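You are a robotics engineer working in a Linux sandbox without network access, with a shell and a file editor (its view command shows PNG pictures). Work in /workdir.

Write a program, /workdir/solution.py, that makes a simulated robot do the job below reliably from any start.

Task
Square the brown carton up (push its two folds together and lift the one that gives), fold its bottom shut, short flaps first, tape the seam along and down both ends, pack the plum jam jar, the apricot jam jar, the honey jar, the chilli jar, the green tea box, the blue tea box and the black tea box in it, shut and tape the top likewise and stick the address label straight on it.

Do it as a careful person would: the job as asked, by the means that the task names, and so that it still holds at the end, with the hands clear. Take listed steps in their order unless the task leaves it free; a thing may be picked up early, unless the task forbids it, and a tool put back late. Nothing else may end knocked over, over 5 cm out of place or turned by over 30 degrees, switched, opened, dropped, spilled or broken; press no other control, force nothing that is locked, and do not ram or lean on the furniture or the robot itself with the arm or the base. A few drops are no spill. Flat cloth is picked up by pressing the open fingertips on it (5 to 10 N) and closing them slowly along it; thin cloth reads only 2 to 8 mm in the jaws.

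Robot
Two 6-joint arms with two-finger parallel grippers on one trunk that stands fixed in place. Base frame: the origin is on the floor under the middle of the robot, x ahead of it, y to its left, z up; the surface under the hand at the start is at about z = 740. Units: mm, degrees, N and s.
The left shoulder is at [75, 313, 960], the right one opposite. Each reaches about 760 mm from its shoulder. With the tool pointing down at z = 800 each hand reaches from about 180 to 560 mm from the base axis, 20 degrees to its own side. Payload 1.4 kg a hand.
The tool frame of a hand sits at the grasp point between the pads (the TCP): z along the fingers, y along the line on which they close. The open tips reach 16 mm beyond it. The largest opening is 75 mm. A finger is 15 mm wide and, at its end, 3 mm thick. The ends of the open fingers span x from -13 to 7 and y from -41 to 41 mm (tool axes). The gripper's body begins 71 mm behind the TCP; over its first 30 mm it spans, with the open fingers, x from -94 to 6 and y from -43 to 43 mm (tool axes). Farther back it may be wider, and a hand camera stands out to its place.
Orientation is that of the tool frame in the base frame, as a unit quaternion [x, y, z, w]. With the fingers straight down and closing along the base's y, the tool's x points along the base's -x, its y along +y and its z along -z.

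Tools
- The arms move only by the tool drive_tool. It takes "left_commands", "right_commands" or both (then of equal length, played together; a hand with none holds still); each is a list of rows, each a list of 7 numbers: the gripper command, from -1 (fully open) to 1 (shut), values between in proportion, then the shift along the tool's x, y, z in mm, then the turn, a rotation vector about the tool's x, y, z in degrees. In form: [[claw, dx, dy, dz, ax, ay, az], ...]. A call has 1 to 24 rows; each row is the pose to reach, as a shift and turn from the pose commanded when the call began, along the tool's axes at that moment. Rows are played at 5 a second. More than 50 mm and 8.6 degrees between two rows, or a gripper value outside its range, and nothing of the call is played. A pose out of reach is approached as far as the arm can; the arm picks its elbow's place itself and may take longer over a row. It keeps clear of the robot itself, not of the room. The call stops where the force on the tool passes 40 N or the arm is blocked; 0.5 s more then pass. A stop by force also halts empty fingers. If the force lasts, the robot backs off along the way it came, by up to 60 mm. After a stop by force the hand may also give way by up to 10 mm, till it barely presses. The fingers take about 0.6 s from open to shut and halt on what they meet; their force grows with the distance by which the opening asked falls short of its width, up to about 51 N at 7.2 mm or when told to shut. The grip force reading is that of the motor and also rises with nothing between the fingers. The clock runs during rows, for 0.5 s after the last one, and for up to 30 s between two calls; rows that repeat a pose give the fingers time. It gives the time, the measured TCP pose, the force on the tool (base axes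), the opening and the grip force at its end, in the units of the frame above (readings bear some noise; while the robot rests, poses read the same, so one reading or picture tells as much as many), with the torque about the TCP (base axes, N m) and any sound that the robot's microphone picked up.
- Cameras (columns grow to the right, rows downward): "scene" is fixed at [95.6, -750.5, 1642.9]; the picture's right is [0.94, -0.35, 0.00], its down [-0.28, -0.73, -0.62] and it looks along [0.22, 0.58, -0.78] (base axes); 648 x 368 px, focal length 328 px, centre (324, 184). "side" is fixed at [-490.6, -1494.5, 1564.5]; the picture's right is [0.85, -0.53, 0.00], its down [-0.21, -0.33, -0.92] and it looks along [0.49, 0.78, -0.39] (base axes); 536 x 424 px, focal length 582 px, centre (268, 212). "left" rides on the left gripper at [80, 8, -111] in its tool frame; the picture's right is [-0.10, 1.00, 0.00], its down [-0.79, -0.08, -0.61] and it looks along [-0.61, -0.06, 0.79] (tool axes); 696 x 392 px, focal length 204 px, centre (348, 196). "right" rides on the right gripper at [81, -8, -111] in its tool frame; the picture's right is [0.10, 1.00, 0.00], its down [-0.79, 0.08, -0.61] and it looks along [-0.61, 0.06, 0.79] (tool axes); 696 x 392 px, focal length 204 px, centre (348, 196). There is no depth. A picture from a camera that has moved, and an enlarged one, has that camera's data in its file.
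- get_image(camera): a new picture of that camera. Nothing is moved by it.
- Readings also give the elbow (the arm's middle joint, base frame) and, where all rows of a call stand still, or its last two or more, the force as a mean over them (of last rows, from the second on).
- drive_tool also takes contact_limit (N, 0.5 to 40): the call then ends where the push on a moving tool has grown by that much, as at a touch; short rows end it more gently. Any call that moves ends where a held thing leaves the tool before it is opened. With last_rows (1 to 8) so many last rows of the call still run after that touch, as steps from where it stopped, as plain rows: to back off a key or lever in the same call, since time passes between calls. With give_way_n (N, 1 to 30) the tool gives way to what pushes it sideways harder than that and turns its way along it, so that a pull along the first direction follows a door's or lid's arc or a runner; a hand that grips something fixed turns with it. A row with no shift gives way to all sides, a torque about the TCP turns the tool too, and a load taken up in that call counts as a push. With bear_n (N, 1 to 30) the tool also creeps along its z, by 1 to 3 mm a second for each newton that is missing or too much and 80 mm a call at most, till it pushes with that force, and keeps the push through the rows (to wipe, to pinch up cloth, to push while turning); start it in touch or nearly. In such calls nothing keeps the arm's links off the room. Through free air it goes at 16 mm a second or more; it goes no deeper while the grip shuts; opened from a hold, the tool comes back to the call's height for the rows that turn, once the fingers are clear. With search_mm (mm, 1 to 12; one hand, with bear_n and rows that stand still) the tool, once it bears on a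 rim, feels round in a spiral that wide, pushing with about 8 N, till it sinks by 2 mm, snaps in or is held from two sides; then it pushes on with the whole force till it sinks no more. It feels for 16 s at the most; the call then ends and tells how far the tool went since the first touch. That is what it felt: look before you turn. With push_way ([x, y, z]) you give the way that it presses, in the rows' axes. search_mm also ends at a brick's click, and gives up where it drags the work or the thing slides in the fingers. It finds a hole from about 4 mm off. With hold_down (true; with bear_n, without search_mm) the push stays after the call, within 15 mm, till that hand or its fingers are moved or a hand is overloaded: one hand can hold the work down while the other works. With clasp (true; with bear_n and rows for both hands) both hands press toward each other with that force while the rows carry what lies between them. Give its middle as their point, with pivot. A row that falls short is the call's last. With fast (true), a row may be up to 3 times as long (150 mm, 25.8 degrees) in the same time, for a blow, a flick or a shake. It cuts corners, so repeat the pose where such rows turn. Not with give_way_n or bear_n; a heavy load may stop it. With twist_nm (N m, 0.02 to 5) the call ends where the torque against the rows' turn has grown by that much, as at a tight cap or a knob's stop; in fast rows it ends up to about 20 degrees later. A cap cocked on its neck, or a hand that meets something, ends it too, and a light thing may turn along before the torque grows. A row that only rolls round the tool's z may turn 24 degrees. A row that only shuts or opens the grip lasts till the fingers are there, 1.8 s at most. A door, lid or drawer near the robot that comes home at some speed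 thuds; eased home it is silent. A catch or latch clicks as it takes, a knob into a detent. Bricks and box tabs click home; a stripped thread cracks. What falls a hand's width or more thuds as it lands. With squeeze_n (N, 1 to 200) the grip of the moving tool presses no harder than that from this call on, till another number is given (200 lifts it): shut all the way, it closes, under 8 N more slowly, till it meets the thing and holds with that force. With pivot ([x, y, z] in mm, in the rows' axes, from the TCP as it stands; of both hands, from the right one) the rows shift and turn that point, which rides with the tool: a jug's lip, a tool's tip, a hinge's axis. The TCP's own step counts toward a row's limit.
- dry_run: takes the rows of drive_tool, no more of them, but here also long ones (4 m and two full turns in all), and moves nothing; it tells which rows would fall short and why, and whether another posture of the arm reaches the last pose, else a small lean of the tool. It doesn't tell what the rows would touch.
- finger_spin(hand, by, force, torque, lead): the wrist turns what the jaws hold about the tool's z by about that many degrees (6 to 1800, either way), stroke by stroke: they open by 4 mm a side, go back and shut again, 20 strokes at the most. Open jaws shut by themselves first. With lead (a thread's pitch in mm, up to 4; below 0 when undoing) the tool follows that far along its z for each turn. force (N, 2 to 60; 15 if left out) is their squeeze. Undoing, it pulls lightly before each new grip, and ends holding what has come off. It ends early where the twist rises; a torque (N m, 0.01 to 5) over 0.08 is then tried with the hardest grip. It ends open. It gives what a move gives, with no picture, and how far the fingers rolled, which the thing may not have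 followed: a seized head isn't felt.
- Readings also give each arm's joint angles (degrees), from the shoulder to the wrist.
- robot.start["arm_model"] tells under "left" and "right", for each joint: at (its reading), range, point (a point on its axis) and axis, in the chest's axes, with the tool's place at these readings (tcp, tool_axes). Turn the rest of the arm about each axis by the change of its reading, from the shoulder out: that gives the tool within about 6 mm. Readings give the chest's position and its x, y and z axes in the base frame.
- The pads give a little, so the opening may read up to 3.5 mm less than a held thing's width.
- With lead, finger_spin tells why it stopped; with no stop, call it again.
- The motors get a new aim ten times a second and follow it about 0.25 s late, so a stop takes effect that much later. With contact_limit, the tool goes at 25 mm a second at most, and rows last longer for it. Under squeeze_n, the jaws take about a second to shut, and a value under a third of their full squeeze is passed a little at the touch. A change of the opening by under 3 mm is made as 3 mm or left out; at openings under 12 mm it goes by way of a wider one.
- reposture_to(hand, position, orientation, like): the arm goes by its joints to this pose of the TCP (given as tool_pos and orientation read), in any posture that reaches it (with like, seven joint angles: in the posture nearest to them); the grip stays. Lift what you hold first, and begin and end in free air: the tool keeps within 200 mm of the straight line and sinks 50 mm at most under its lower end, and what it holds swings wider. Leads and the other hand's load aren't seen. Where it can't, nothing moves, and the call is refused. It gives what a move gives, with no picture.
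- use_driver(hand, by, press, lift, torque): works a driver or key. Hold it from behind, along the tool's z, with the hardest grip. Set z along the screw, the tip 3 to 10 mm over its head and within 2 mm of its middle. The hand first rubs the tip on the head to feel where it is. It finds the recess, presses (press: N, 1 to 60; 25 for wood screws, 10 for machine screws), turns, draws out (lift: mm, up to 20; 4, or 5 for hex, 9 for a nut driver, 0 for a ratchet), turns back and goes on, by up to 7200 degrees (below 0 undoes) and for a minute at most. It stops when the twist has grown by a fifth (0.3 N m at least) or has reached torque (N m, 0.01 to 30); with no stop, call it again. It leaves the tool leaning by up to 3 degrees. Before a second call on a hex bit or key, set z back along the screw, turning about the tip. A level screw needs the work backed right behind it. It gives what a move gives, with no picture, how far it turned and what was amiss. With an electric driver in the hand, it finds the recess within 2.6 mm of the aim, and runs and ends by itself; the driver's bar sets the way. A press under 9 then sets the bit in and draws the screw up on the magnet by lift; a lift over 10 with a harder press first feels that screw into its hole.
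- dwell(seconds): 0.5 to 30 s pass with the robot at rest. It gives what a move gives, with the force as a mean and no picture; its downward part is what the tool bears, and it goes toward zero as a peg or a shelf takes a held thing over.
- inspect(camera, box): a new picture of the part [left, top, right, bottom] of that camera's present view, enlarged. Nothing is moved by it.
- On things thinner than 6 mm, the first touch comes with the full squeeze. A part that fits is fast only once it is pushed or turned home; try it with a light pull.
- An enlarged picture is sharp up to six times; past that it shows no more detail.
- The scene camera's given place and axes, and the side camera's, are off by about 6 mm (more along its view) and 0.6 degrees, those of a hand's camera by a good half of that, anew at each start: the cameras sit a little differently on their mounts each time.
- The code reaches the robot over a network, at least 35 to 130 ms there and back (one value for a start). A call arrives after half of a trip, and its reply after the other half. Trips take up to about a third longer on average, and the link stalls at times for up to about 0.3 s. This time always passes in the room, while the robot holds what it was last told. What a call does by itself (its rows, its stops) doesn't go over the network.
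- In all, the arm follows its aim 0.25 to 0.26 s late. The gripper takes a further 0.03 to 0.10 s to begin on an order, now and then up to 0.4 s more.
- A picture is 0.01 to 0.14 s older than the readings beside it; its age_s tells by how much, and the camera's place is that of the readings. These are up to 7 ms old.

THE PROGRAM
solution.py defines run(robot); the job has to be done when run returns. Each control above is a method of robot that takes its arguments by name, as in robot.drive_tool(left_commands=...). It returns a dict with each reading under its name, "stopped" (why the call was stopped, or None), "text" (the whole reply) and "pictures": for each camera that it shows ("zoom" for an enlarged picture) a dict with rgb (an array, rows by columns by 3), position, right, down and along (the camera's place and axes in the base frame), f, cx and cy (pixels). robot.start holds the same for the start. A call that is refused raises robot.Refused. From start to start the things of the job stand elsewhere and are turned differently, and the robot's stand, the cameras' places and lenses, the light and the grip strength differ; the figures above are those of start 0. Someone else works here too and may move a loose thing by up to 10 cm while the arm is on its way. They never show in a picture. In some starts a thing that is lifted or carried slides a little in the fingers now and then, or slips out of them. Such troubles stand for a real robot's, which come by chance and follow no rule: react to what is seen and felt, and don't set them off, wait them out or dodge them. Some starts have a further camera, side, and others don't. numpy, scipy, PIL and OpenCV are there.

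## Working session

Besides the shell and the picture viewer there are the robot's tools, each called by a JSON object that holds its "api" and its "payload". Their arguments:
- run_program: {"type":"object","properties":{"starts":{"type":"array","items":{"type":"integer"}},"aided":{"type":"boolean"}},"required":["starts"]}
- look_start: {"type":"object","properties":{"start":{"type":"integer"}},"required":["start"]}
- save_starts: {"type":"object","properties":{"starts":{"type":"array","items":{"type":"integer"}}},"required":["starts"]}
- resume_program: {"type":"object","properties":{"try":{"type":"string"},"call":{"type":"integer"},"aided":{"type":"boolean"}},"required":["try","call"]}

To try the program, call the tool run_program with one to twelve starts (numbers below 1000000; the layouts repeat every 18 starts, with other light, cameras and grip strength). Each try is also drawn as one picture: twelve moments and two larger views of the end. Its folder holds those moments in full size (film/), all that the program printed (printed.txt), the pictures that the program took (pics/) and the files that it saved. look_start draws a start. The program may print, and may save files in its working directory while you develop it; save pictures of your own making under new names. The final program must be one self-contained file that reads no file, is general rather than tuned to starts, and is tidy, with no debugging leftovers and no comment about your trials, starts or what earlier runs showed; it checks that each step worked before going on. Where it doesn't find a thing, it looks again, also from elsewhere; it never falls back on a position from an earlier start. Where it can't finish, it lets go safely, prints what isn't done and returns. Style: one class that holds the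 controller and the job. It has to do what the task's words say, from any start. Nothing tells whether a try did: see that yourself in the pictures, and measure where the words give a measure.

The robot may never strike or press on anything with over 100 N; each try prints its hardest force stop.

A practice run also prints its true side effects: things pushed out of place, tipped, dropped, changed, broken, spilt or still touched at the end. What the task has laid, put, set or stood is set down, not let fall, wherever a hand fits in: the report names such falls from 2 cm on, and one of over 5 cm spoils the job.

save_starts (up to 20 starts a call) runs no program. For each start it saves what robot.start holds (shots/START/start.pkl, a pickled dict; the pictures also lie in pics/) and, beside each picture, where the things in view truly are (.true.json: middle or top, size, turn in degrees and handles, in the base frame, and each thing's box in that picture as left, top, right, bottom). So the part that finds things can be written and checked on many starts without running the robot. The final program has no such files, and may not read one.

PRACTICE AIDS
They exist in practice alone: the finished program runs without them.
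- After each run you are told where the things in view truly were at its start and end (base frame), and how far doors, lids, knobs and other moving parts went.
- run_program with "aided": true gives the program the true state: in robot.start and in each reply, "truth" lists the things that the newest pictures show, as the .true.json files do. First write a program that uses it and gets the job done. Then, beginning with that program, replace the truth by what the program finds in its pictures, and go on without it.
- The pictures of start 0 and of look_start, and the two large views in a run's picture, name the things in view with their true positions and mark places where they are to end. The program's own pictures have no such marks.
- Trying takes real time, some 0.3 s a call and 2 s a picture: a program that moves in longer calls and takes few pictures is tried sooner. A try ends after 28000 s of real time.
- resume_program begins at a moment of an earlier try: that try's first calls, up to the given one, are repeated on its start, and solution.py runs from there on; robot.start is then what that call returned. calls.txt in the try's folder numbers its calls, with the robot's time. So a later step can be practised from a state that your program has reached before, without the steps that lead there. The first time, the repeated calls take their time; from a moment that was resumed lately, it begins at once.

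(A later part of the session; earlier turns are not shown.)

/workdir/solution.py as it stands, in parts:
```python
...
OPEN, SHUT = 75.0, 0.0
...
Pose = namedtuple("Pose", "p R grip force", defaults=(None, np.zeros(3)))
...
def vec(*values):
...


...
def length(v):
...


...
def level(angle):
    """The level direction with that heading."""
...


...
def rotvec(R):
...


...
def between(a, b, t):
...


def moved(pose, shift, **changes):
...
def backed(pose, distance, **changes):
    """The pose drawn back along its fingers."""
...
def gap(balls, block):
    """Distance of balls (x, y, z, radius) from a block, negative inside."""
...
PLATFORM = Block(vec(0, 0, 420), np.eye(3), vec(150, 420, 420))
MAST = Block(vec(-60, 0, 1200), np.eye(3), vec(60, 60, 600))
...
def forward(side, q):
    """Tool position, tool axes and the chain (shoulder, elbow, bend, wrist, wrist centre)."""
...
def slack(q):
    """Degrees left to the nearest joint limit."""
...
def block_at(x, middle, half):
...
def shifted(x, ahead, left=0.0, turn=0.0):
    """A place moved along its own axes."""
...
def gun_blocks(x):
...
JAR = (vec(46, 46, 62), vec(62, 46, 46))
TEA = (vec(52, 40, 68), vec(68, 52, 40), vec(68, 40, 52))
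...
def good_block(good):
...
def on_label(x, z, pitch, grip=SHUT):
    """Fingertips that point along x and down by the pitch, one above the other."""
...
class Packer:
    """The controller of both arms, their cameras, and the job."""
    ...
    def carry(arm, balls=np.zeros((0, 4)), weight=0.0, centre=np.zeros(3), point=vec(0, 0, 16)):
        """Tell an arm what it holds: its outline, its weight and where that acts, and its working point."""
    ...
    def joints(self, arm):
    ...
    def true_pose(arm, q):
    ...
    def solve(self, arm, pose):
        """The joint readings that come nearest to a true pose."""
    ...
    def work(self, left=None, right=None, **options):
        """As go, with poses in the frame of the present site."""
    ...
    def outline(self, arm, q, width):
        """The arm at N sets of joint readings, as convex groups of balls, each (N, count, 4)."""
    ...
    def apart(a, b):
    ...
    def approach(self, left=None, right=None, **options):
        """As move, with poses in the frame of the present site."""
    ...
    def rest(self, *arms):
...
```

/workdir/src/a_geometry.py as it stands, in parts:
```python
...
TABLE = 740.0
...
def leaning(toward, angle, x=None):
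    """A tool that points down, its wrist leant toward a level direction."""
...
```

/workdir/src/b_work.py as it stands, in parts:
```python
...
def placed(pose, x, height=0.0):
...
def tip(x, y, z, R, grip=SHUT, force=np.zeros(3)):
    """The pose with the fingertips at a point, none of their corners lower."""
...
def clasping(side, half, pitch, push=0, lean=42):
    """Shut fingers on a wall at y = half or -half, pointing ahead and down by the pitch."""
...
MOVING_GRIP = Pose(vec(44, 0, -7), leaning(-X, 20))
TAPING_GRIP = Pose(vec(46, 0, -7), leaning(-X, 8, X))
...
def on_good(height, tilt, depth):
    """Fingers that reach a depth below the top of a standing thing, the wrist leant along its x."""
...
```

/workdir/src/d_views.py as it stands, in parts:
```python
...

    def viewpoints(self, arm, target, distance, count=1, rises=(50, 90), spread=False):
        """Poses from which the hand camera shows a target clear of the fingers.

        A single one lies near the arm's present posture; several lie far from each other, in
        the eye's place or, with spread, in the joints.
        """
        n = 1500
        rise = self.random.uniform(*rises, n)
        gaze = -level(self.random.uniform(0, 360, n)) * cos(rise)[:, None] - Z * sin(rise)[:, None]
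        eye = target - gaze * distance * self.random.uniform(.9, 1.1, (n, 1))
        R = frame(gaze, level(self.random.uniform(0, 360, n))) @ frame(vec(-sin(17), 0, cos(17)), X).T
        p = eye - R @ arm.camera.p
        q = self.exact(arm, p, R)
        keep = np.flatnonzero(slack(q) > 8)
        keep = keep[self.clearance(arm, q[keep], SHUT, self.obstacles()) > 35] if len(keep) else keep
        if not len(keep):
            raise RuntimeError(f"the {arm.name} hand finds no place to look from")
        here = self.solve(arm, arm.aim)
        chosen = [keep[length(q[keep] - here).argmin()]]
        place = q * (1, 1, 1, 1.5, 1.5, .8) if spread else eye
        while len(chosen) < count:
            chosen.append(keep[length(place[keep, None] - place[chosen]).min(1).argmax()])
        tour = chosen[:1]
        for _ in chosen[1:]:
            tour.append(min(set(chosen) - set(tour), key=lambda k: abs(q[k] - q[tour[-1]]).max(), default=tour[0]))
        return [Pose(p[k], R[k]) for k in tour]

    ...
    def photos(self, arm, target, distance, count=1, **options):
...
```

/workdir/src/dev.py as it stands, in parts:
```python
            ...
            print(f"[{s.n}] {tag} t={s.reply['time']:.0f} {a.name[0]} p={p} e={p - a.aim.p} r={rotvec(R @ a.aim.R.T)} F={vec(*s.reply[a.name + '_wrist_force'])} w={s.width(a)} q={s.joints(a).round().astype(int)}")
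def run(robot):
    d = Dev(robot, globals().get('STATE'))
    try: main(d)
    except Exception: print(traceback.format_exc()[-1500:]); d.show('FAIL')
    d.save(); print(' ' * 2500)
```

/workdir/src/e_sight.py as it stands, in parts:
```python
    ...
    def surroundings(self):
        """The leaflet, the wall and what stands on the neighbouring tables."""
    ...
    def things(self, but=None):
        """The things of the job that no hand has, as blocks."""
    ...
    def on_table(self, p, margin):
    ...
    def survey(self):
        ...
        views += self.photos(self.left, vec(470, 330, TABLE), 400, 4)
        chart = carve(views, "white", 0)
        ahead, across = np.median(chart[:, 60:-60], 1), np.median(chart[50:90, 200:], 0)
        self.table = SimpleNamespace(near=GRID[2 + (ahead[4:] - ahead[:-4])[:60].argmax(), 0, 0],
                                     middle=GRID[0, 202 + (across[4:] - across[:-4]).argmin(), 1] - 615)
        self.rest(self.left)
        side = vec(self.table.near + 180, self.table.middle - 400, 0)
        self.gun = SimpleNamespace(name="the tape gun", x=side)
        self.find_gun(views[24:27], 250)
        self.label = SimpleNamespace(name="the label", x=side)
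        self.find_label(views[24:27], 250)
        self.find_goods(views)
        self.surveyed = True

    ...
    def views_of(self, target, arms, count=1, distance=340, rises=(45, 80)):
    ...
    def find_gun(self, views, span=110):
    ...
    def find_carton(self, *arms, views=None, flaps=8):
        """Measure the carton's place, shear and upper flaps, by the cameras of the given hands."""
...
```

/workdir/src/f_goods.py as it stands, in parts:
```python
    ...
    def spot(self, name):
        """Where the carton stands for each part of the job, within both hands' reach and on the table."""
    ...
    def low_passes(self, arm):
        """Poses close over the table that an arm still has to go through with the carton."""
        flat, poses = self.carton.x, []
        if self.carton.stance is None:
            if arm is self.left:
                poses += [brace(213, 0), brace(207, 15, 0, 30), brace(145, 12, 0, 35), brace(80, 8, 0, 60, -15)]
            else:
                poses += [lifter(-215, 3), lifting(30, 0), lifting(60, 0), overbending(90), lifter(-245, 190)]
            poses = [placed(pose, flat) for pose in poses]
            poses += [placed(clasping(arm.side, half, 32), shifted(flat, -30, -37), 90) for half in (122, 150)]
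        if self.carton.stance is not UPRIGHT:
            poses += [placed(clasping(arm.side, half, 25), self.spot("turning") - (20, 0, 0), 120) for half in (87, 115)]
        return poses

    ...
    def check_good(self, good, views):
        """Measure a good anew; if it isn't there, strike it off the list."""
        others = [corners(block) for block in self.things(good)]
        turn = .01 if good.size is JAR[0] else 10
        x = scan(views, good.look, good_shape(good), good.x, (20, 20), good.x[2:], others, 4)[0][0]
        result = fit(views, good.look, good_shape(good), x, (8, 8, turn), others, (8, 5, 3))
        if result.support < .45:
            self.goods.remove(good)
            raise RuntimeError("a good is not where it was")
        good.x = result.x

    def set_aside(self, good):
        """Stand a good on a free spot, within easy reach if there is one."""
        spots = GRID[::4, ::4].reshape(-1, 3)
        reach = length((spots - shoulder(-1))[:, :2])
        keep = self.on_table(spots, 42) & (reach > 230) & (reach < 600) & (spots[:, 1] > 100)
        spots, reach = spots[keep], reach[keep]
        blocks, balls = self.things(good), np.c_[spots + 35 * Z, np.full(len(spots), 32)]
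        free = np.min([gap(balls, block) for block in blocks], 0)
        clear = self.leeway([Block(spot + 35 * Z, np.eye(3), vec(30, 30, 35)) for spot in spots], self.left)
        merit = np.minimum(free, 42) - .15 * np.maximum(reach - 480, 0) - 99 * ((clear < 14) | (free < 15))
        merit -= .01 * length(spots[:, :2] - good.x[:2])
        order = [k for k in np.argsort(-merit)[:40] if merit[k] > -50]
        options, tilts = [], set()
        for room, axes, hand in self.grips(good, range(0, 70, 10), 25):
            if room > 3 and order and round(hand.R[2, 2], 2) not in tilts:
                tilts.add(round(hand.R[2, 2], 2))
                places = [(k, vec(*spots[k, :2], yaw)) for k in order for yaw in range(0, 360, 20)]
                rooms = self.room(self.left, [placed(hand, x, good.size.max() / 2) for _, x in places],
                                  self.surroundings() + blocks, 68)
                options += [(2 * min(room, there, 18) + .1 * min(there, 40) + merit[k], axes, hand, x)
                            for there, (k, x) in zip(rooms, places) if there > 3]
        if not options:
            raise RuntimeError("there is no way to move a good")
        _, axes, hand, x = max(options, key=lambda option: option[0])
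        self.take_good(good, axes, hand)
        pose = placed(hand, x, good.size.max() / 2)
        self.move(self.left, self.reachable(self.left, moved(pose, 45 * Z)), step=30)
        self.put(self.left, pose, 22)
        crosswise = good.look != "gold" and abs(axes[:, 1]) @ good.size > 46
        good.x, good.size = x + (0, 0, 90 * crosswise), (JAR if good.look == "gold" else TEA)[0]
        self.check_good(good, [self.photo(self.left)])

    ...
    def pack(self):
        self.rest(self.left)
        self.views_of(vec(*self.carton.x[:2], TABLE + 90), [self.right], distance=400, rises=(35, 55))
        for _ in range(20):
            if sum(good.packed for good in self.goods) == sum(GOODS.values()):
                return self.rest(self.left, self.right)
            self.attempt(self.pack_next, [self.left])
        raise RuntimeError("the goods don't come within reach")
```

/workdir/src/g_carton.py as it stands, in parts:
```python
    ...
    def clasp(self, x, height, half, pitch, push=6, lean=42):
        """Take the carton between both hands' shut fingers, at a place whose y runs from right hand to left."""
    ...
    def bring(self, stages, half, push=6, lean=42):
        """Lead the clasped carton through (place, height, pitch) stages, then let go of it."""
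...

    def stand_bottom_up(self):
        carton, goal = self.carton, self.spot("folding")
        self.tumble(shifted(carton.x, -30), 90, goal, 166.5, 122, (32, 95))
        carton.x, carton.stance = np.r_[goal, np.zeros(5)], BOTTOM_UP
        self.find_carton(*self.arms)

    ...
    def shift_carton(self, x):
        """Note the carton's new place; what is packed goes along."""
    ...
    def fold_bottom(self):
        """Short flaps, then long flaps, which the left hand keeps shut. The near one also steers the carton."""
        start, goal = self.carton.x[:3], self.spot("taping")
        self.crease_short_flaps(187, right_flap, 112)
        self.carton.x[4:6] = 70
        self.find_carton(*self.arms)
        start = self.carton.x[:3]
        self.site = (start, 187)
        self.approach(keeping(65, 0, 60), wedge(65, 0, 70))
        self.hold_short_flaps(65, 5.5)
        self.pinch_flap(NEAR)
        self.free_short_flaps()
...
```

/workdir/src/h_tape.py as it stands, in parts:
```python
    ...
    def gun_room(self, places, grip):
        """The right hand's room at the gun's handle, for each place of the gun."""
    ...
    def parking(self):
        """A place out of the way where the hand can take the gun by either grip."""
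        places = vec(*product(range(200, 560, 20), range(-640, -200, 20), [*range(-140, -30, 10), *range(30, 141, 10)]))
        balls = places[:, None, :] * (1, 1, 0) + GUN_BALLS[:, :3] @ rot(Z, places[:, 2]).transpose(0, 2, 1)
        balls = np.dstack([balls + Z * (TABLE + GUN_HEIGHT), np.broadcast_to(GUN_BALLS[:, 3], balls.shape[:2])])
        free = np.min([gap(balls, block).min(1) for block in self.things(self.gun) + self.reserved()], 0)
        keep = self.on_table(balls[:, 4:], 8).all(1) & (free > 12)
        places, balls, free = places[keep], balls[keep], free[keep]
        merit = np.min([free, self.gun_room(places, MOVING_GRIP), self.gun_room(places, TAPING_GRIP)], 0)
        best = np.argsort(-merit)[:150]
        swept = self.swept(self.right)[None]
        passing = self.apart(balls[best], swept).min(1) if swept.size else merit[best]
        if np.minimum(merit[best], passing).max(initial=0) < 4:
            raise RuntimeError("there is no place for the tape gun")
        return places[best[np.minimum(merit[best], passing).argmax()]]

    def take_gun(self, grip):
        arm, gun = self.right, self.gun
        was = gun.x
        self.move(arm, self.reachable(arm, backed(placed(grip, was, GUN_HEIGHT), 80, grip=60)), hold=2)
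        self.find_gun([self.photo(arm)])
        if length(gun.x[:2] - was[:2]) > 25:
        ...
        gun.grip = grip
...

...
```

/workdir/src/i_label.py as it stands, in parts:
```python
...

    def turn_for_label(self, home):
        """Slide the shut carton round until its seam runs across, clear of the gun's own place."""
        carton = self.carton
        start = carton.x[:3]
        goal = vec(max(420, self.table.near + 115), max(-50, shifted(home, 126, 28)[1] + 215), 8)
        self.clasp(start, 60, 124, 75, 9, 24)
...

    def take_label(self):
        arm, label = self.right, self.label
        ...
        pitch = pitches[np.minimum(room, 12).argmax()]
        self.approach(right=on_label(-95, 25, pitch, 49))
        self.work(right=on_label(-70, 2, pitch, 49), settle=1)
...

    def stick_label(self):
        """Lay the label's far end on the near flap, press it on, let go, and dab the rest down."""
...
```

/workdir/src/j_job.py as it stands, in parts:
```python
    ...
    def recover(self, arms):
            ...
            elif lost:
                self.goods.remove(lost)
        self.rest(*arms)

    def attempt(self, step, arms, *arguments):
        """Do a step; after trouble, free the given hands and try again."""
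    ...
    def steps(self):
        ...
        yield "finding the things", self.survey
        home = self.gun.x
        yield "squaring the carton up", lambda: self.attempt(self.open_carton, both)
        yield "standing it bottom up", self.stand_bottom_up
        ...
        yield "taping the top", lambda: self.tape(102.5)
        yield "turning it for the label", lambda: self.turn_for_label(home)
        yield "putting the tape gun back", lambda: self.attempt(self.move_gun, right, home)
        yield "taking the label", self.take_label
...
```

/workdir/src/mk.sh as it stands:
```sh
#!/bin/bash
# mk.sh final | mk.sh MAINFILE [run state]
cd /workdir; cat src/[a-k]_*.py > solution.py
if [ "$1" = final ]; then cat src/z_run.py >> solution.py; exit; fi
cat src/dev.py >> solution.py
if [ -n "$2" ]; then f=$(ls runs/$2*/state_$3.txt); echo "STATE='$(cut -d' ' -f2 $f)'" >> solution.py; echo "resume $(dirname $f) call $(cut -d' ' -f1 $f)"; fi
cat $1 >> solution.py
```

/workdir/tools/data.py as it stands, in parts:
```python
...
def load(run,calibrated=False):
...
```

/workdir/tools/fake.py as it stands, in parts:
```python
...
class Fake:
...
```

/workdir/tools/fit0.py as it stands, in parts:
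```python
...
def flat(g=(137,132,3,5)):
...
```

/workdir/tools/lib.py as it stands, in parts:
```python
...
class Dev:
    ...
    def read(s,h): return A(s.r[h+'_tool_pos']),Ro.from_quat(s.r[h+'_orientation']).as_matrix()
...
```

```bash
cd /workdir
python3 - <<'E'
import re
p='/workdir/src/i_label.py'; s=open(p).read()
old=s[s.index("        self.approach(right=on_label(-95, 25, pitch, 49))"):s.index("    def stick_label")]
new='''        pinch = on_label(-39, 2, pitch, 49)
        self.approach(right=moved(backed(pinch, 40), 70 * Z))
        self.work(right=backed(pinch, 40), settle=1)
        self.work(right=pinch, step=10, settle=2)
        self.jaws(arm, SHUT, 20)
        self.work(right=[moved(pinch, vec(x, 0, z), grip=SHUT) for x, z in ((-8, 15), (-15, 40), (-20, 90), (-20, 130))],
                  step=10)
        self.carry(arm, vec(*product((-25, 25), (0,), (25, 70, 110), (20,))))

'''
open(p,'w').write(s.replace(old,new))
E
cat > src/z_run.py <<'E'


def run(robot):
    Packer(robot).run()
E
cat > /tmp/m.py <<'E'
def main(d):
    first=getattr(d,'k',0); steps=list(d.steps()) if first else None
    for k,(name,step) in enumerate(d.steps()):
        if k<first: continue
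        if k>globals().get('LAST',99): break
        d.tag=name; step(); d.k=k+1; d.mark(f's{k+1}'); d.report(name)
E
python3 - <<'E'
p='/workdir/src/j_job.py'; s=open(p).read()
s=s.replace('''        home = self.gun.x
''','').replace("lambda: self.turn_for_label(home)","self.turn_for_label").replace("self.attempt(self.move_gun, right, home)","self.attempt(self.move_gun, right, self.gun.home)")
open(p,'w').write(s)
p='/workdir/src/i_label.py'; s=open(p).read()
s=s.replace("def turn_for_label(self, home)","def turn_for_label(self)").replace("shifted(home, 126","shifted(self.gun.home, 126")
open(p,'w').write(s)
p='/workdir/src/e_sight.py'; s=open(p).read()
s=s.replace('''        self.find_gun(views[24:27], 250)
''','''        self.find_gun(views[24:27], 250)
        self.gun.home = self.gun.x
''')
open(p,'w').write(s)
p='/workdir/src/dev.py'; s=open(p).read()
s=s.replace('''def run(robot):''','''    def report(s, name):
        print(f"== {name}: n={s.n} t={s.reply['time']:.0f} C={s.carton.x} G={s.gun.x}", flush=True)
def run(robot):''')
open(p,'w').write(s)
E
cat > tools/sim.py <<'E'
"""offline dry run with ideal perception: python3 tools/sim.py LAYOUT..."""
import sys,os,pickle,glob,time,traceback; sys.path.insert(0,'/workdir'); sys.path.insert(0,'/workdir/tools')
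from fake import *
import solution
TABLES={0:(220,-150),1:(165,55),2:(265,0),3:(265,-45),4:(215,-45),5:(265,0)}
def truth(i):
    for f in sorted(glob.glob('/workdir/runs/*_start*/shots.pkl')):
        if int(f.split('start')[1].split('/')[0])%18==i:
            D=pickle.load(open(f,'rb'))
            if len(D['shots'])>20:
                T={}
                for s in D['shots'][:34]:
                    for k,t in s['truth'].items(): T.setdefault(k,t)
                if 'red tape gun' in T: return T,D['shots'][-1].get('table')
    return None,None
class Sim(Dev):
    def __init__(s,i):
        s.i=i; s.log=[]; super().__init__(Fake(i)); s.worst={}
    @staticmethod
    def order(arm,q,force): return Pose(*forward(arm.side,q)[:2])
    def pose(s,arm): return s.true_pose(arm,s.joints(arm))
    def settle(s,*a): s.robot.t+=.7
    def resume(s,arm): pass
    def mark(s,n): pass
    def photo(s,arm): s.robot.t+=.2; return None
    def jaws(s,arm,width,squeeze=200):
        super().jaws(arm,width,squeeze)
        if width==0:
            w=getattr(s,'expect',3); s.expect=3; s.robot.r[arm.name+'_gripper_width']=w; return w
        return width
    def take(s,arm,thing,pose,width,*a,**k): s.expect=width-1.5; super().take(arm,thing,pose,width,*a,**k)
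    def check_hold(s,arm): pass
    def survey(s):
        T,tab=truth(s.i); s.rest(s.right,s.left); t=T['brown carton inside']; v=level(t['yaw']+90.); u=np.cross(Z,v); C=vec(*t['top'])+44.6*v-85*u
        s.carton=SimpleNamespace(name='carton',x=vec(C[0],C[1],t['yaw']+90),stance=None)
        s.table=SimpleNamespace(**tab) if tab else SimpleNamespace(near=TABLES[s.i][0],middle=TABLES[s.i][1])
        g=T['red tape gun']; s.gun=SimpleNamespace(name='gun',x=vec(*g['handles'][0][:2],g['yaw'])); s.gun.home=s.gun.x
        l=T['address label']; s.label=SimpleNamespace(name='label',x=vec(*l['centre'][:2],l['yaw']+90))
        for k,t in T.items():
            if k.endswith((' jar','tea box')): s.goods.append(SimpleNamespace(name=k,look='gold' if k.endswith('jar') else k.split()[0],size=JAR[0] if k.endswith('jar') else TEA[0],floor=0.,packed=False,x=vec(*t['centre'][:2],t['yaw'])))
        s.surveyed=True; s.robot.t+=110
    def locate(s,*a,**k): pass
    def check_good(s,*a): pass
    def square_up(s):
        import numpy as np
        try: super().square_up()
        except RuntimeError as e: raise
    def go(s,left=None,right=None,**k):
        fr=[f for f in traceback.extract_stack() if f.filename.endswith('solution.py') and f.name not in('go','work','drive','move','approach','attempt','roll','rest','photos','views_of','<lambda>')]
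        where=f'{fr[-1].name}:{fr[-1].lineno}' if fr else '?'
        old={a.name:a.aim for a in s.arms}; super().go(left,right,**k)
        ways={a.name:([w] if isinstance(w,Pose) else list(w)) for a,w in zip(s.arms,(left,right)) if w is not None}
        n=len(next(iter(ways.values()))); Q={}
        for a in s.arms:
            W=[old[a.name]]+ways.get(a.name,[a.aim]*n); W=[w._replace(grip=a.aim.grip) if w.grip is None else w for w in W]
            P=[between(x,y,t) for x,y in zip(W,W[1:]) for t in((.5,1) if n>4 else(.25,.5,.75,1))]
            q=vec(*[s.solve(a,p) for p in P]); Q[a.name]=np.hstack(s.outline(a,q,a.aim.grip))
            if a.name not in ways: continue
            got=s.true_pose(a,q); miss=length(got.p-vec(*[p.p for p in P])).max(); rm=max(length(rotvec(r@p.R.T)) for r,p in zip(got.R,P))
            if miss>2 or rm>4: kk=np.argmin(slack(q)); s.flag(where,a,f'miss {miss:.0f}mm {rm:.0f}deg q={q[kk].round().astype(int)}',miss+rm)
            balls=Q[a.name]; front=np.hstack(s.outline(a,q,a.aim.grip)[:-3])
            c=min(gap(front,PLATFORM).min()-18,gap(front,MAST).min()-30)
            if c<0: s.flag(where,a,f'body {c:.0f}',-c)
            items=[(f'env{j}',b) for j,b in enumerate(s.surroundings())]+[(g.name,good_block(g)) for g in s.goods if g is not a.held and not g.packed]+[('gun',b) for b in gun_blocks(s.gun.x) if a.held is not s.gun]+[('feeder',block_at(s.label.x,(26,0,38),(61,60,38)))]
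            for name,b in items:
                c=gap(balls,b).min()
                if c<2 and not (fr[-1].name in('take','put','take_good','take_gun') and c>-12 and False): s.flag(where,a,f'{name} {c:.0f}',-c,name)
        c=s.apart(Q['left'],Q['right']).min()
        if c<8: s.flag(where,s.left,f'arms {c:.0f}',-c)
    def flag(s,where,a,text,val,kind=None):
        key=(where,a.name[0],kind or text.split()[0])
        if val>s.worst.get(key,(-99,))[0]: s.worst[key]=(val,text)
    def move_gun(s,x): print('   gun',s.gun.x,'->',x); super().move_gun(x)
    def set_aside(s,g): x=g.x; super().set_aside(g); print('   aside',g.name,x,'->',g.x)
def simulate(i,last=99,first=0):
    d=Sim(i)
    for k,(name,step) in enumerate(d.steps()):
        if k>last: break
        t=time.process_time(); d.worst={}
        try: step()
        except Exception: print(i,name,traceback.format_exc()[-700:]); return d
        if k==0: print('layout',i,vars(d.table),'C',d.carton.x,'G',d.gun.x,'L',d.label.x)
        txt='; '.join(f'{w} {h} {v[1]}' for (w,h,_),v in d.worst.items())
        if txt or os.environ.get('V'): print(f' {k} {name} t={d.robot.t:.0f} cpu={time.process_time()-t:.0f}: {txt}')
    print(' total',round(d.robot.t),'calls',d.n)
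    return d
if __name__=='__main__':
    for i in sys.argv[1:]: simulate(int(i),int(os.environ.get('LAST',99)))
E
src/mk.sh /tmp/m.py; V=1 timeout 550 python3 tools/sim.py 2
```

```text
2 finding the things ^^^^^^^^^^^^^^^^^^^^
  File "/workdir/solution.py", line 776, in drive
    self.go(**{arm.name: way}, **options)
    ~~~~~~~^^^^^^^^^^^^^^^^^^^^^^^^^^^^^^
  File "/workdir/tools/sim.py", line 64, in go
    items=[(f'env{j}',b) for j,b in enumerate(s.surroundings())]+[(g.name,good_block(g)) for g in s.goods if g is not a.held and not g.packed]+[('gun',b) for b in gun_blocks(s.gun.x) if a.held is not s.gun]+[('feeder',block_at(s.label.x,(26,0,38),(61,60,38)))]
                                                                                                                                                                              ^^^^^^^
AttributeError: 'NoneType' object has no attribute 'x'
```

```bash
cd /workdir; python3 - <<'E'
p='tools/sim.py'; s=open(p).read()
s=s.replace("        ways={a.name","        if not s.surveyed: return\n        ways={a.name")
s=s.replace("    def square_up(s):\n        import numpy as np\n        try: super().square_up()\n        except RuntimeError as e: raise\n","")
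open(p,'w').write(s)
E
V=1 timeout 550 python3 tools/sim.py 2
```

```text
layout 2 {'near': 265, 'middle': 0} C [462.6  35.    0. ] G [ 383. -279.    0.] L [ 513. -405.    0.]
 0 finding the things t=115 cpu=0: 
   gun [ 383. -279.    0.] -> [ 440. -640.   40.]
   aside black tea box [541. 305.  89.] -> [340. 540. 370.]
   aside chilli jar [461. 327. 172.] -> [480. 380. 100.]
 1 squaring the carton up t=269 cpu=3: 
 2 standing it bottom up t=300 cpu=0: 
 3 folding the bottom t=440 cpu=2: crease_short_flaps:1447 r miss 4mm 10deg q=[-6 24 67 86 61 78]; crease_short_flaps:1448 r miss 3mm 7deg q=[-5 30 69 86 62 75]; fold_bottom:1504 l miss 3mm 5deg q=[ 40 -15 160 -42  78  58]
 4 taping the bottom t=552 cpu=1: 
 5 turning it upright t=610 cpu=1: 
 6 sliding it to the goods t=635 cpu=0: 
   aside honey jar [637. 310. -25.] -> [540. 300. 180.]
   aside green tea box [ 546.  477. -180.] -> [500. 480. 140.]
 7 packing t=874 cpu=3: 
 8 sliding it back t=894 cpu=0: 
 9 folding the top t=979 cpu=0: 
 10 taping the top t=1090 cpu=1: 
 11 turning it for the label t=1121 cpu=1: clasp:1376 r miss 8mm 15deg q=[  9  62  24  84  62 -44]; clasp:1377 r miss 7mm 12deg q=[ 12  74  24  83  62 -45]
   gun [ 440. -640.   40.] -> [ 383. -279.    0.]
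 12 putting the tape gun back t=1148 cpu=0: 
 13 taking the label t=1175 cpu=0: 
 14 sticking the label on t=1216 cpu=0: 
 15 drawing the hands back t=1223 cpu=0: 
 total 1223 calls 441
```

```bash
cd /workdir; timeout 550 python3 tools/sim.py 0 1 3 4 5
```

```text
layout 0 {'near': 220, 'middle': -150} C [ 363.3 -123.4   16. ] G [ 356. -427.    8.] L [ 339. -589.   -1.]
   gun [ 356. -427.    8.] -> [ 540. -500.  -90.]
   aside black tea box [ 574.    5. -152.] -> [520. 340. 250.]
   aside plum jam jar [339. 149. -44.] -> [400. 380. 100.]
   aside green tea box [ 441.  155. -108.] -> [280. 420. 100.]
 2 standing it bottom up t=322 cpu=0: clasp:1377 l body -24; clasp:1378 l body -22; bring:1382 l body -17
 3 folding the bottom t=462 cpu=2: crease_short_flaps:1447 r miss 4mm 10deg q=[-6 24 67 86 61 78]; crease_short_flaps:1448 r miss 3mm 7deg q=[-5 30 69 86 62 75]; fold_bottom:1504 l miss 3mm 5deg q=[ 40 -15 160 -42  78  58]
   aside blue tea box [619. 256.  93.] -> [540. 280. 190.]
   aside blue tea box [540. 280. 190.] -> [540. 280.  80.]
 7 packing t=884 cpu=3: pack_next:1319 l arms 8; pack_next:1322 l arms 8; put:1210 l blue tea box -2
 11 turning it for the label t=1133 cpu=1: clasp:1376 r miss 8mm 15deg q=[  9  62  24  84  62 -44]; clasp:1377 r miss 7mm 12deg q=[ 12  74  24  83  62 -45]
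   gun [ 540. -500.  -90.] -> [ 356. -427.    8.]
 total 1229 calls 454
layout 1 {'near': 165, 'middle': 55} C [362.6  85.    0. ] G [ 283. -229.    0.] L [ 413. -355.    0.]
   gun [ 283. -229.    0.] -> [ 520. -540.   40.]
   aside green tea box [ 472.  347. -115.] -> [360. 440. 240.]
   aside black tea box [352. 324.  82.] -> [320. 580. 160.]
 2 standing it bottom up t=298 cpu=1: clasp:1377 l miss 5mm 10deg q=[ -6  -1 160 -23  40 -12]; clasp:1377 r miss 5mm 9deg q=[ 23  -2 160 -36  66  10]; clasp:1378 l miss 5mm 11deg q=[  1   3 160 -28  45  -7]; clasp:1378 r miss 5mm 9deg q=[ 25   6 160 -43  67  11]; bring:1382 l miss 5mm 10deg q=[  1  -3 160 -24  46  -6]; bring:1382 r miss 4mm 7deg q=[ 29   6 160 -45  72  14]
 3 folding the bottom t=437 cpu=2: crease_short_flaps:1447 r miss 4mm 10deg q=[-6 24 67 86 61 78]; crease_short_flaps:1448 r miss 3mm 7deg q=[-5 30 69 86 62 75]; fold_bottom:1504 l miss 3mm 5deg q=[ 40 -15 160 -42  78  58]
 11 turning it for the label t=1076 cpu=1: clasp:1376 r miss 8mm 15deg q=[  9  62  24  84  62 -44]; clasp:1377 r miss 7mm 12deg q=[ 12  74  24  83  62 -45]
   gun [ 520. -540.   40.] -> [ 283. -229.    0.]
 total 1171 calls 420
layout 3 {'near': 265, 'middle': -45} C [463.1 -19.4  21. ] G [ 399. -276.  -10.] L [ 502. -470.    8.]
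   gun [ 399. -276.  -10.] -> [ 260. -640.   50.]
   aside honey jar [ 648.   29. -112.] -> [500. 380. 120.]
 3 folding the bottom t=421 cpu=2: crease_short_flaps:1447 r miss 4mm 10deg q=[-6 24 67 86 61 78]; crease_short_flaps:1448 r miss 3mm 7deg q=[-5 30 69 86 62 75]; fold_bottom:1504 l miss 3mm 5deg q=[ 40 -15 160 -42  78  58]
   aside black tea box [600. 419. -43.] -> [520. 420. 230.]
   aside black tea box [520. 420. 230.] -> [520. 420. 100.]
   aside green tea box [702. 288. 160.] -> [540. 300. 100.]
 7 packing t=892 cpu=3: put:1210 l black tea box -2
 11 turning it for the label t=1142 cpu=1: clasp:1376 r miss 8mm 15deg q=[  9  62  24  84  62 -44]; clasp:1377 r miss 7mm 12deg q=[ 12  74  24  83  62 -45]
   gun [ 260. -640.   50.] -> [ 399. -276.  -10.]
 total 1241 calls 447
layout 4 {'near': 215, 'middle': -45} C [385.3 -20.8  23. ] G [ 333. -310.    4.] L [ 576. -469.  -19.]
   gun [ 333. -310.    4.] -> [ 420. -600.   70.]
 2 standing it bottom up t=251 cpu=1: clasp:1377 l miss 5mm 8deg q=[ 53   0 160 -35 118  38]; clasp:1377 l body -19; clasp:1378 l miss 4mm 7deg q=[ 54   8 160 -46 119  38]; clasp:1378 l body -16; bring:1382 l miss 2mm 3deg q=[ 54   9 160 -50 118  37]; bring:1382 l body -10
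 3 folding the bottom t=390 cpu=2: crease_short_flaps:1447 r miss 4mm 10deg q=[-6 24 67 86 61 78]; crease_short_flaps:1448 r miss 3mm 7deg q=[-5 30 69 86 62 75]; fold_bottom:1504 l miss 3mm 5deg q=[ 40 -15 160 -42  78  58]
   aside green tea box [581. 392.  -6.] -> [520. 400. 100.]
 7 packing t=797 cpu=2: put:1210 l green tea box -3
 11 turning it for the label t=1042 cpu=1: clasp:1376 r miss 8mm 15deg q=[  9  62  24  84  62 -44]; clasp:1377 r miss 7mm 12deg q=[ 12  74  24  83  62 -45]
   gun [ 420. -600.   70.] -> [ 333. -310.    4.]
 total 1145 calls 409
layout 5 {'near': 265, 'middle': 0} C [429.8  19.2   5. ] G [ 389. -274.    3.] L [ 466. -423.  -20.]
   gun [ 389. -274.    3.] -> [ 260. -620.   30.]
   aside plum jam jar [363. 280. -54.] -> [480. 560. 280.]
 3 folding the bottom t=417 cpu=2: crease_short_flaps:1447 r miss 4mm 10deg q=[-6 24 67 86 61 78]; crease_short_flaps:1448 r miss 3mm 7deg q=[-5 30 69 86 62 75]; fold_bottom:1504 l miss 3mm 5deg q=[ 40 -15 160 -42  78  58]
   aside green tea box [550. 292. -44.] -> [540. 300. 100.]
 7 packing t=842 cpu=2: pack_next:1318 l blue tea box 0; put:1210 l green tea box 2
 11 turning it for the label t=1092 cpu=1: clasp:1376 r miss 8mm 15deg q=[  9  62  24  84  62 -44]; clasp:1377 r miss 7mm 12deg q=[ 12  74  24  83  62 -45]
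   gun [ 260. -620.   30.] -> [ 389. -274.    3.]
 total 1196 calls 421
```

```bash
cd /workdir; python3 - <<'E'
def sub(p,*pairs):
    p='/workdir/src/'+p; s=open(p).read()
    for a,b in zip(pairs[::2],pairs[1::2]):
        assert s.count(a)==1,(p,a,s.count(a)); s=s.replace(a,b)
    open(p,'w').write(s)
open('/workdir/tools/sub.py','w').write('''def sub(p,*pairs):
    p='/workdir/src/'+p if '/' not in p else p; s=open(p).read()
    for a,b in zip(pairs[::2],pairs[1::2]):
        assert s.count(a)==1,(p,a,s.count(a)); s=s.replace(a,b)
    open(p,'w').write(s)
def between(p,a,b,new):
    p='/workdir/src/'+p if '/' not in p else p; s=open(p).read(); assert s.count(a)==1,(a,s.count(a)); i=s.index(a); j=s.index(b,i) if b else len(s)
    open(p,'w').write(s[:i]+new+s[j:])
''')
import sys; sys.path.insert(0,'/workdir/tools')
from sub import between
sub('g_carton.py','''    def stand_bottom_up(self):
        carton, goal = self.carton, self.spot("folding")
''','''    def slide(self, goal, height, half, push, lean, lift):
        """Clasp the carton in the middle of its end walls and shift it, as steeply as both hands can."""
        start = self.carton.x[:3]

        def room(pitch):
            return min(self.room(arm, [placed(clasping(arm.side, half + off, pitch, 0, lean), x, height)
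                                       for x in (start, goal) for off in (0, 25)], self.things(self.carton)).min()
                       for arm in self.arms)

        pitch = max(range(45, 81, 5), key=room)
        self.clasp(start, height, half, pitch, push, lean)
        self.bring([(start + (goal - start) * t, height + lift * (t < 1), pitch) for t in np.linspace(0, 1, 7)],
                   half, push, lean)
        self.shift_carton(goal)
        self.find_carton(*self.arms)

    def stand_bottom_up(self):
        carton, goal = self.carton, self.spot("folding")
        if carton.x[0] < 425:
            self.slide(goal + (40, 0, -10), 90, 122, 6, 42, 8)
''','''        start, goal = self.carton.x[:3], self.spot("taping")
''','''        goal = self.spot("taping")
''')
between('i_label.py','        carton = self.carton\n','    def take_label','''        aside = max(-50, shifted(self.gun.home, 126, 28)[1] + 215)
        self.slide(vec(max(420, self.table.near + 115), aside, 8), 60, 124, 9, 30, 0)

''')
sub('f_goods.py','''            poses += [placed(clasping(arm.side, half, 32), shifted(flat, -30, -37), 90) for half in (122, 150)]
''','''            start = shifted(flat, -30, -37) if flat[0] > 410 else self.spot("folding") + (10, 0, -10)
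            poses += [placed(clasping(arm.side, half, 32), start, 90) for half in (122, 150)]
''','''            self.goods.remove(good)
            raise''','''            self.forget(good)
            raise''','''    def set_aside(self''','''    def forget(self, good):
        self.goods = [other for other in self.goods if other is not good]

    def set_aside(self''',
'''                rooms = self.room(self.left, [placed(hand, x, good.size.max() / 2) for _, x in places],
                                  self.surroundings() + blocks, 68)
                options += [(2 * min(room, there, 18) + .1 * min(there, 40) + merit[k], axes, hand, x)
                            for there, (k, x) in zip(rooms, places) if there > 3]
''','''                crosswise = 90 * (good.look != "gold" and abs(axes[:, 1]) @ good.size > 46)
                putting, *packing = (
                    self.room(self.left, [placed(pose, x + (0, 0, turn), good.size.max() / 2) for _, x in places],
                              self.surroundings() + blocks, 68)
                    for pose, turn in ((hand, 0), (final, crosswise), (final, crosswise + 180)))
                options += [(2 * min(room, there, 18) + np.clip(later, -30, 20) + merit[k], axes, hand, x, crosswise)
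                            for there, later, (k, x) in zip(putting, np.maximum(*packing), places) if there > 3]
''','''        options, tilts = [], set()
''','''        options, tilts, final = [], set(), on_good(good.size.max() / 2, -8, 14)
''','_, axes, hand, x = max(options','_, axes, hand, x, crosswise = max(options',
'''        crosswise = good.look != "gold" and abs(axes[:, 1]) @ good.size > 46
        good.x, good.size = x + (0, 0, 90 * crosswise)''','''        good.x, good.size = x + (0, 0, crosswise)''',
'''        self.views_of(vec(*self.carton.x[:2], TABLE + 90), [self.right], distance=400, rises=(35, 55))
''','''        self.photos(self.right, vec(*self.carton.x[:2], TABLE + 90), 420, rises=(30, 50), turns=(-130, -70))
''')
sub('d_views.py','rises=(50, 90), spread=False','rises=(50, 90), turns=(0, 360), spread=False',
'gaze = -level(self.random.uniform(0, 360, n))','gaze = -level(self.random.uniform(*turns, n))')
sub('j_job.py','self.goods.remove(lost)','self.forget(lost)')
between('h_tape.py','        keep = self.on_table(balls[:, 4:]','    def take_gun','''        keep = self.on_table(balls[:, 4:], 15).all(1) & (free > 12)
        places, balls, free = places[keep], balls[keep], free[keep]
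        room = np.min([free, self.gun_room(places, MOVING_GRIP), self.gun_room(places, TAPING_GRIP)], 0)
        cost = 6 * ~self.on_table(balls, 0).all(1) + .01 * abs(places - self.gun.x) @ (1, 1, 2)
        best = np.argsort(cost - np.minimum(room, 28))[:200]
        swept = self.swept(self.right)[None]
        room = np.minimum(room[best], self.apart(balls[best], swept).min(1) if swept.size else 99)
        if room.max(initial=0) < 4:
            raise RuntimeError("there is no place for the tape gun")
        return places[best[(np.minimum(room, 28) - cost[best]).argmax()]]

''')
E
src/mk.sh /tmp/m.py; timeout 550 python3 tools/sim.py 0 1 2 3 4 5 | sed 's/crease_short_flaps:[0-9]* r miss[^;]*; //g; s/fold_bottom:[0-9]* l miss 3mm 5deg.*//'
```

```text
layout 0 {'near': 220, 'middle': -150} C [ 363.3 -123.4   16. ] G [ 356. -427.    8.] L [ 339. -589.   -1.]
   gun [ 356. -427.    8.] -> [ 520. -540.   40.]
   aside black tea box [ 574.    5. -152.] -> [520. 340. 250.]
   aside plum jam jar [339. 149. -44.] -> [380. 380. 160.]
   aside green tea box [ 441.  155. -108.] -> [280. 420. 100.]
 1 squaring the carton up t=287 cpu=5: lay_gun:1595 r env0 -17; put:1204 r env0 -17; put:1206 r env0 -8
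 2 standing it bottom up t=347 cpu=1: clasp:1382 r miss 2mm 4deg q=[-19  35  70  86  50 -43]
 3 folding the bottom t=484 cpu=2: 
 4 taping the bottom t=596 cpu=1: take:1194 r env0 -16; tape:1623 r env0 -16; lay_gun:1595 r env0 -17; put:1204 r env0 -16; put:1206 r env0 -8
   aside blue tea box [619. 256.  93.] -> [540. 280. 250.]
 10 taping the top t=1104 cpu=1: take:1194 r env0 -16; tape:1623 r env0 -16; lay_gun:1595 r env0 -17; put:1204 r env0 -16; put:1206 r env0 -8
 11 turning it for the label t=1136 cpu=1: clasp:1382 r miss 5mm 10deg q=[  5  62  25  86  49 -51]; clasp:1383 l body -13; clasp:1383 r miss 4mm 7deg q=[  6  66  24  86  48 -53]; clasp:1384 l body -12; bring:1388 l body -5
   gun [ 520. -540.   40.] -> [ 356. -427.    8.]
 12 putting the tape gun back t=1158 cpu=0: take:1194 r env0 -17; lay_gun:1595 r env0 -17
 total 1233 calls 450
layout 1 {'near': 165, 'middle': 55} C [362.6  85.    0. ] G [ 283. -229.    0.] L [ 413. -355.    0.]
   gun [ 283. -229.    0.] -> [ 540. -460.   50.]
   aside green tea box [ 472.  347. -115.] -> [360. 440. 100.]
   aside black tea box [352. 324.  82.] -> [320. 580. 120.]
 3 folding the bottom t=462 cpu=2: 
 11 turning it for the label t=1115 cpu=1: clasp:1382 r miss 5mm 10deg q=[  5  62  25  86  49 -51]; clasp:1383 l body -13; clasp:1383 r miss 4mm 7deg q=[  6  66  24  86  48 -53]; clasp:1384 l body -12; bring:1388 l body -5
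   gun [ 540. -460.   50.] -> [ 283. -229.    0.]
 total 1208 calls 434
layout 2 {'near': 265, 'middle': 0} C [462.6  35.    0. ] G [ 383. -279.    0.] L [ 513. -405.    0.]
   gun [ 383. -279.    0.] -> [ 380. -320.  -90.]
   aside black tea box [541. 305.  89.] -> [460. 560. 330.]
   aside chilli jar [461. 327. 172.] -> [480. 380.  80.]
 3 folding the bottom t=438 cpu=2: 
   aside honey jar [637. 310. -25.] -> [540. 300.  80.]
   aside green tea box [ 546.  477. -180.] -> [500. 480. 100.]
 7 packing t=872 cpu=5: put:1211 l green tea box -10
 11 turning it for the label t=1133 cpu=1: clasp:1382 r miss 5mm 10deg q=[  5  62  25  86  49 -51]; clasp:1383 l body -13; clasp:1383 r miss 4mm 7deg q=[  6  66  24  86  48 -53]; clasp:1384 l body -12; bring:1388 l body -5
   gun [ 380. -320.  -90.] -> [ 383. -279.    0.]
 total 1232 calls 445
layout 3 {'near': 265, 'middle': -45} C [463.1 -19.4  21. ] G [ 399. -276.  -10.] L [ 502. -470.    8.]
   gun [ 399. -276.  -10.] -> [ 400. -400. -100.]
   aside honey jar [ 648.   29. -112.] -> [500. 380. 120.]
 3 folding the bottom t=419 cpu=2: 
   aside black tea box [600. 419. -43.] -> [520. 420. 270.]
   aside green tea box [702. 288. 160.] -> [540. 300. 100.]
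 11 turning it for the label t=1133 cpu=1: clasp:1382 r miss 5mm 10deg q=[  5  62  25  86  49 -51]; clasp:1383 l body -13; clasp:1383 r miss 4mm 7deg q=[  6  66  24  86  48 -53]; clasp:1384 l body -12; bring:1388 l body -5
   gun [ 400. -400. -100.] -> [ 399. -276.  -10.]
 total 1231 calls 437
layout 4 {'near': 215, 'middle': -45} C [385.3 -20.8  23. ] G [ 333. -310.    4.] L [ 576. -469.  -19.]
   gun [ 333. -310.    4.] -> [ 460. -440.   50.]
 2 standing it bottom up t=272 cpu=1: clasp:1382 r miss 2mm 6deg q=[ -3  45  54  86  49 -29]
 3 folding the bottom t=409 cpu=1: 
   aside green tea box [581. 392.  -6.] -> [520. 400. 100.]
 7 packing t=826 cpu=4: put:1211 l green tea box -3
 11 turning it for the label t=1073 cpu=1: clasp:1382 r miss 5mm 10deg q=[  5  62  25  86  49 -51]; clasp:1383 l body -13; clasp:1383 r miss 4mm 7deg q=[  6  66  24  86  48 -53]; clasp:1384 l body -12; bring:1388 l body -5
   gun [ 460. -440.   50.] -> [ 333. -310.    4.]
 total 1170 calls 420
layout 5 {'near': 265, 'middle': 0} C [429.8  19.2   5. ] G [ 389. -274.    3.] L [ 466. -423.  -20.]
   gun [ 389. -274.    3.] -> [ 320. -420.   40.]
   aside plum jam jar [363. 280. -54.] -> [480. 560. 100.]
 3 folding the bottom t=411 cpu=2: 
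   aside green tea box [550. 292. -44.] -> [540. 300.  80.]
 7 packing t=836 cpu=5: put:1211 l green tea box -7
 11 turning it for the label t=1083 cpu=1: clasp:1382 r miss 5mm 10deg q=[  5  62  25  86  49 -51]; clasp:1383 l body -13; clasp:1383 r miss 4mm 7deg q=[  6  66  24  86  48 -53]; clasp:1384 l body -12; bring:1388 l body -5
   gun [ 320. -420.   40.] -> [ 389. -274.    3.]
 12 putting the tape gun back t=1103 cpu=0: put:1211 r gun -15
 total 1180 calls 421
```

```bash
cd /workdir; cat > /tmp/b.py <<'E'
import sys; sys.path.insert(0,'/workdir/tools')
from sim import *
d=Sim(2); d.survey(); d.goods=[]
L,R=d.arms
print('clasp rooms')
for near in (165,265,315):
    d.table.near=near; s=d.spot('closing')
    for name,x0,goal,half,lean,h in (('A',s,vec(max(420,near+115),-30,8),124,30,60),('A',s,vec(max(420,near+115),-30,8),124,18,82),('B',s-(0,0,90),vec(max(420,near+135),-30,10),89,30,60),('B',s-(0,0,90),vec(max(420,near+135),-30,10),89,42,60)):
        print(near,name,lean,[[int(d.room(a,[placed(clasping(a.side,half+o,p,0,lean),x,h) for x in(x0,goal) for o in(0,25)],[]).min()) for p in range(45,91,10)] for a in d.arms])
print('label')
for cx in (420,450):
  for hd in (-36,-15,0,15,30,60,98,120,144):
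    out=[]
    for side in(-42,42):
        x=shifted(vec(cx,-30,hd),0,side)
        P=[placed(on_label(a,z,35),x,102.5) for a,z in((-12,100),(-38,4))]+[placed(backed(on_label(-38,4,35),60),x,102.5)]
        r=d.room(R,P,[]).min(); best=[]
        for th in (0,45,90,135):
            D=[placed(tip(a,0,0,leaning(level(th+0.),30,X),44),x,102.5) for a in(45,-48)]
            l=d.room(L,D,[]).min()
            ap=d.apart(np.hstack(d.outline(L,d.solve(L,D[0])[None],44)),np.hstack(d.outline(R,d.solve(R,P[1])[None],0))).min()
            best.append((int(l),int(ap)))
        out.append((side,int(r),best))
    print(cx,hd,*out)
E
python3 /tmp/b.py
```

```text
clasp rooms
165 A 30 [[-41, -27, -4, 16, 32], [49, 33, -16, -16, -25]]
165 A 18 [[-16, 8, 23, 31, 37], [47, 69, 48, -17, -16]]
165 B 30 [[31, 45, 60, 61, -17], [-3, 4, 13, 23, 34]]
165 B 42 [[25, 38, 53, 36, -16], [-20, -12, -4, 6, 16]]
265 A 30 [[-41, -27, -4, 16, 32], [49, 33, -16, -16, -25]]
265 A 18 [[-16, 8, 23, 31, 37], [47, 69, 48, -17, -16]]
265 B 30 [[31, 45, 60, 61, -17], [-3, 4, 13, 23, 34]]
265 B 42 [[25, 38, 53, 36, -16], [-20, -12, -4, 6, 16]]
315 A 30 [[-16, -11, 6, 27, 39], [40, -17, -17, -16, -25]]
315 A 18 [[2, 21, 31, 38, 44], [52, 66, 15, -17, -16]]
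315 B 30 [[43, 59, 60, 29, -17], [5, 13, 23, 34, 46]]
315 B 42 [[39, 53, 53, -17, -16], [-10, -2, 6, 17, 28]]
label
420 -36 (-42, -107, [(-107, -13), (-114, 43), (-122, 12), (-97, 3)]) (42, -110, [(-121, -7), (-96, 42), (-103, 41), (-123, 12)])
420 -15 (-42, -93, [(-76, 31), (-95, 36), (-73, 8), (-53, -11)]) (42, -100, [(-90, 33), (-114, 34), (-96, 1), (-72, -11)])
420 0 (-42, -25, [(-53, 41), (-64, 44), (-40, 23), (-23, 0)]) (42, -46, [(-66, 45), (-83, 36), (-59, 11), (-38, -6)])
420 15 (-42, 0, [(-42, 61), (-32, 61), (-8, 36), (5, 2)]) (42, 0, [(-49, 60), (-48, 50), (-22, 32), (-4, 2)])
420 30 (-42, 3, [(-32, 71), (0, 72), (21, 36), (35, 2)]) (42, 5, [(-20, 71), (-10, 67), (13, 34), (30, 1)])
420 60 (-42, 60, [(-17, 76), (65, 73), (79, 35), (25, 1)]) (42, 25, [(53, 76), (67, 73), (85, 35), (72, 1)])
420 98 (-42, 40, [(65, 76), (99, 73), (20, 35), (-16, 5)]) (42, 65, [(107, 76), (98, 73), (63, 35), (-22, 2)])
420 120 (-42, -44, [(88, 73), (82, 68), (-17, 29), (-30, 14)]) (42, -32, [(107, 75), (91, 73), (-17, 35), (-38, 16)])
420 144 (-42, -74, [(106, 62), (56, 42), (-16, 6), (-45, 4)]) (42, -84, [(97, 69), (0, 22), (-25, 14), (-48, 15)])
450 -36 (-42, -121, [(-111, -7), (-109, 40), (-121, 38), (-102, 7)]) (42, -121, [(-123, 29), (-93, 39), (-99, 37), (-123, 10)])
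450 -15 (-42, -76, [(-80, 23), (-99, 35), (-78, 6), (-57, -12)]) (42, -86, [(-93, 27), (-117, 34), (-100, 0), (-76, -11)])
450 0 (-42, -13, [(-57, 33), (-68, 41), (-44, 19), (-28, 0)]) (42, -34, [(-69, 38), (-86, 35), (-63, 8), (-43, -11)])
450 15 (-42, 8, [(-42, 55), (-36, 59), (-12, 37), (0, 2)]) (42, 9, [(-49, 54), (-52, 48), (-26, 29), (-9, 1)])
450 30 (-42, 15, [(-32, 70), (-3, 71), (17, 36), (29, 2)]) (42, 15, [(-40, 69), (-15, 66), (9, 34), (24, 1)])
450 60 (-42, 75, [(-17, 75), (61, 73), (75, 35), (-17, 2)]) (42, 39, [(41, 76), (62, 73), (79, 35), (72, 1)])
450 98 (-42, 17, [(27, 76), (79, 73), (-17, 35), (-16, 8)]) (42, 58, [(98, 76), (108, 73), (52, 35), (-19, 2)])
450 120 (-42, -45, [(62, 72), (58, 66), (-17, 28), (-28, 19)]) (42, -53, [(94, 75), (74, 70), (-17, 34), (-35, 19)])
450 144 (-42, -74, [(84, 57), (19, 40), (-16, 5), (-43, 4)]) (42, -83, [(78, 63), (-17, 26), (-21, 19), (-47, 8)])
```

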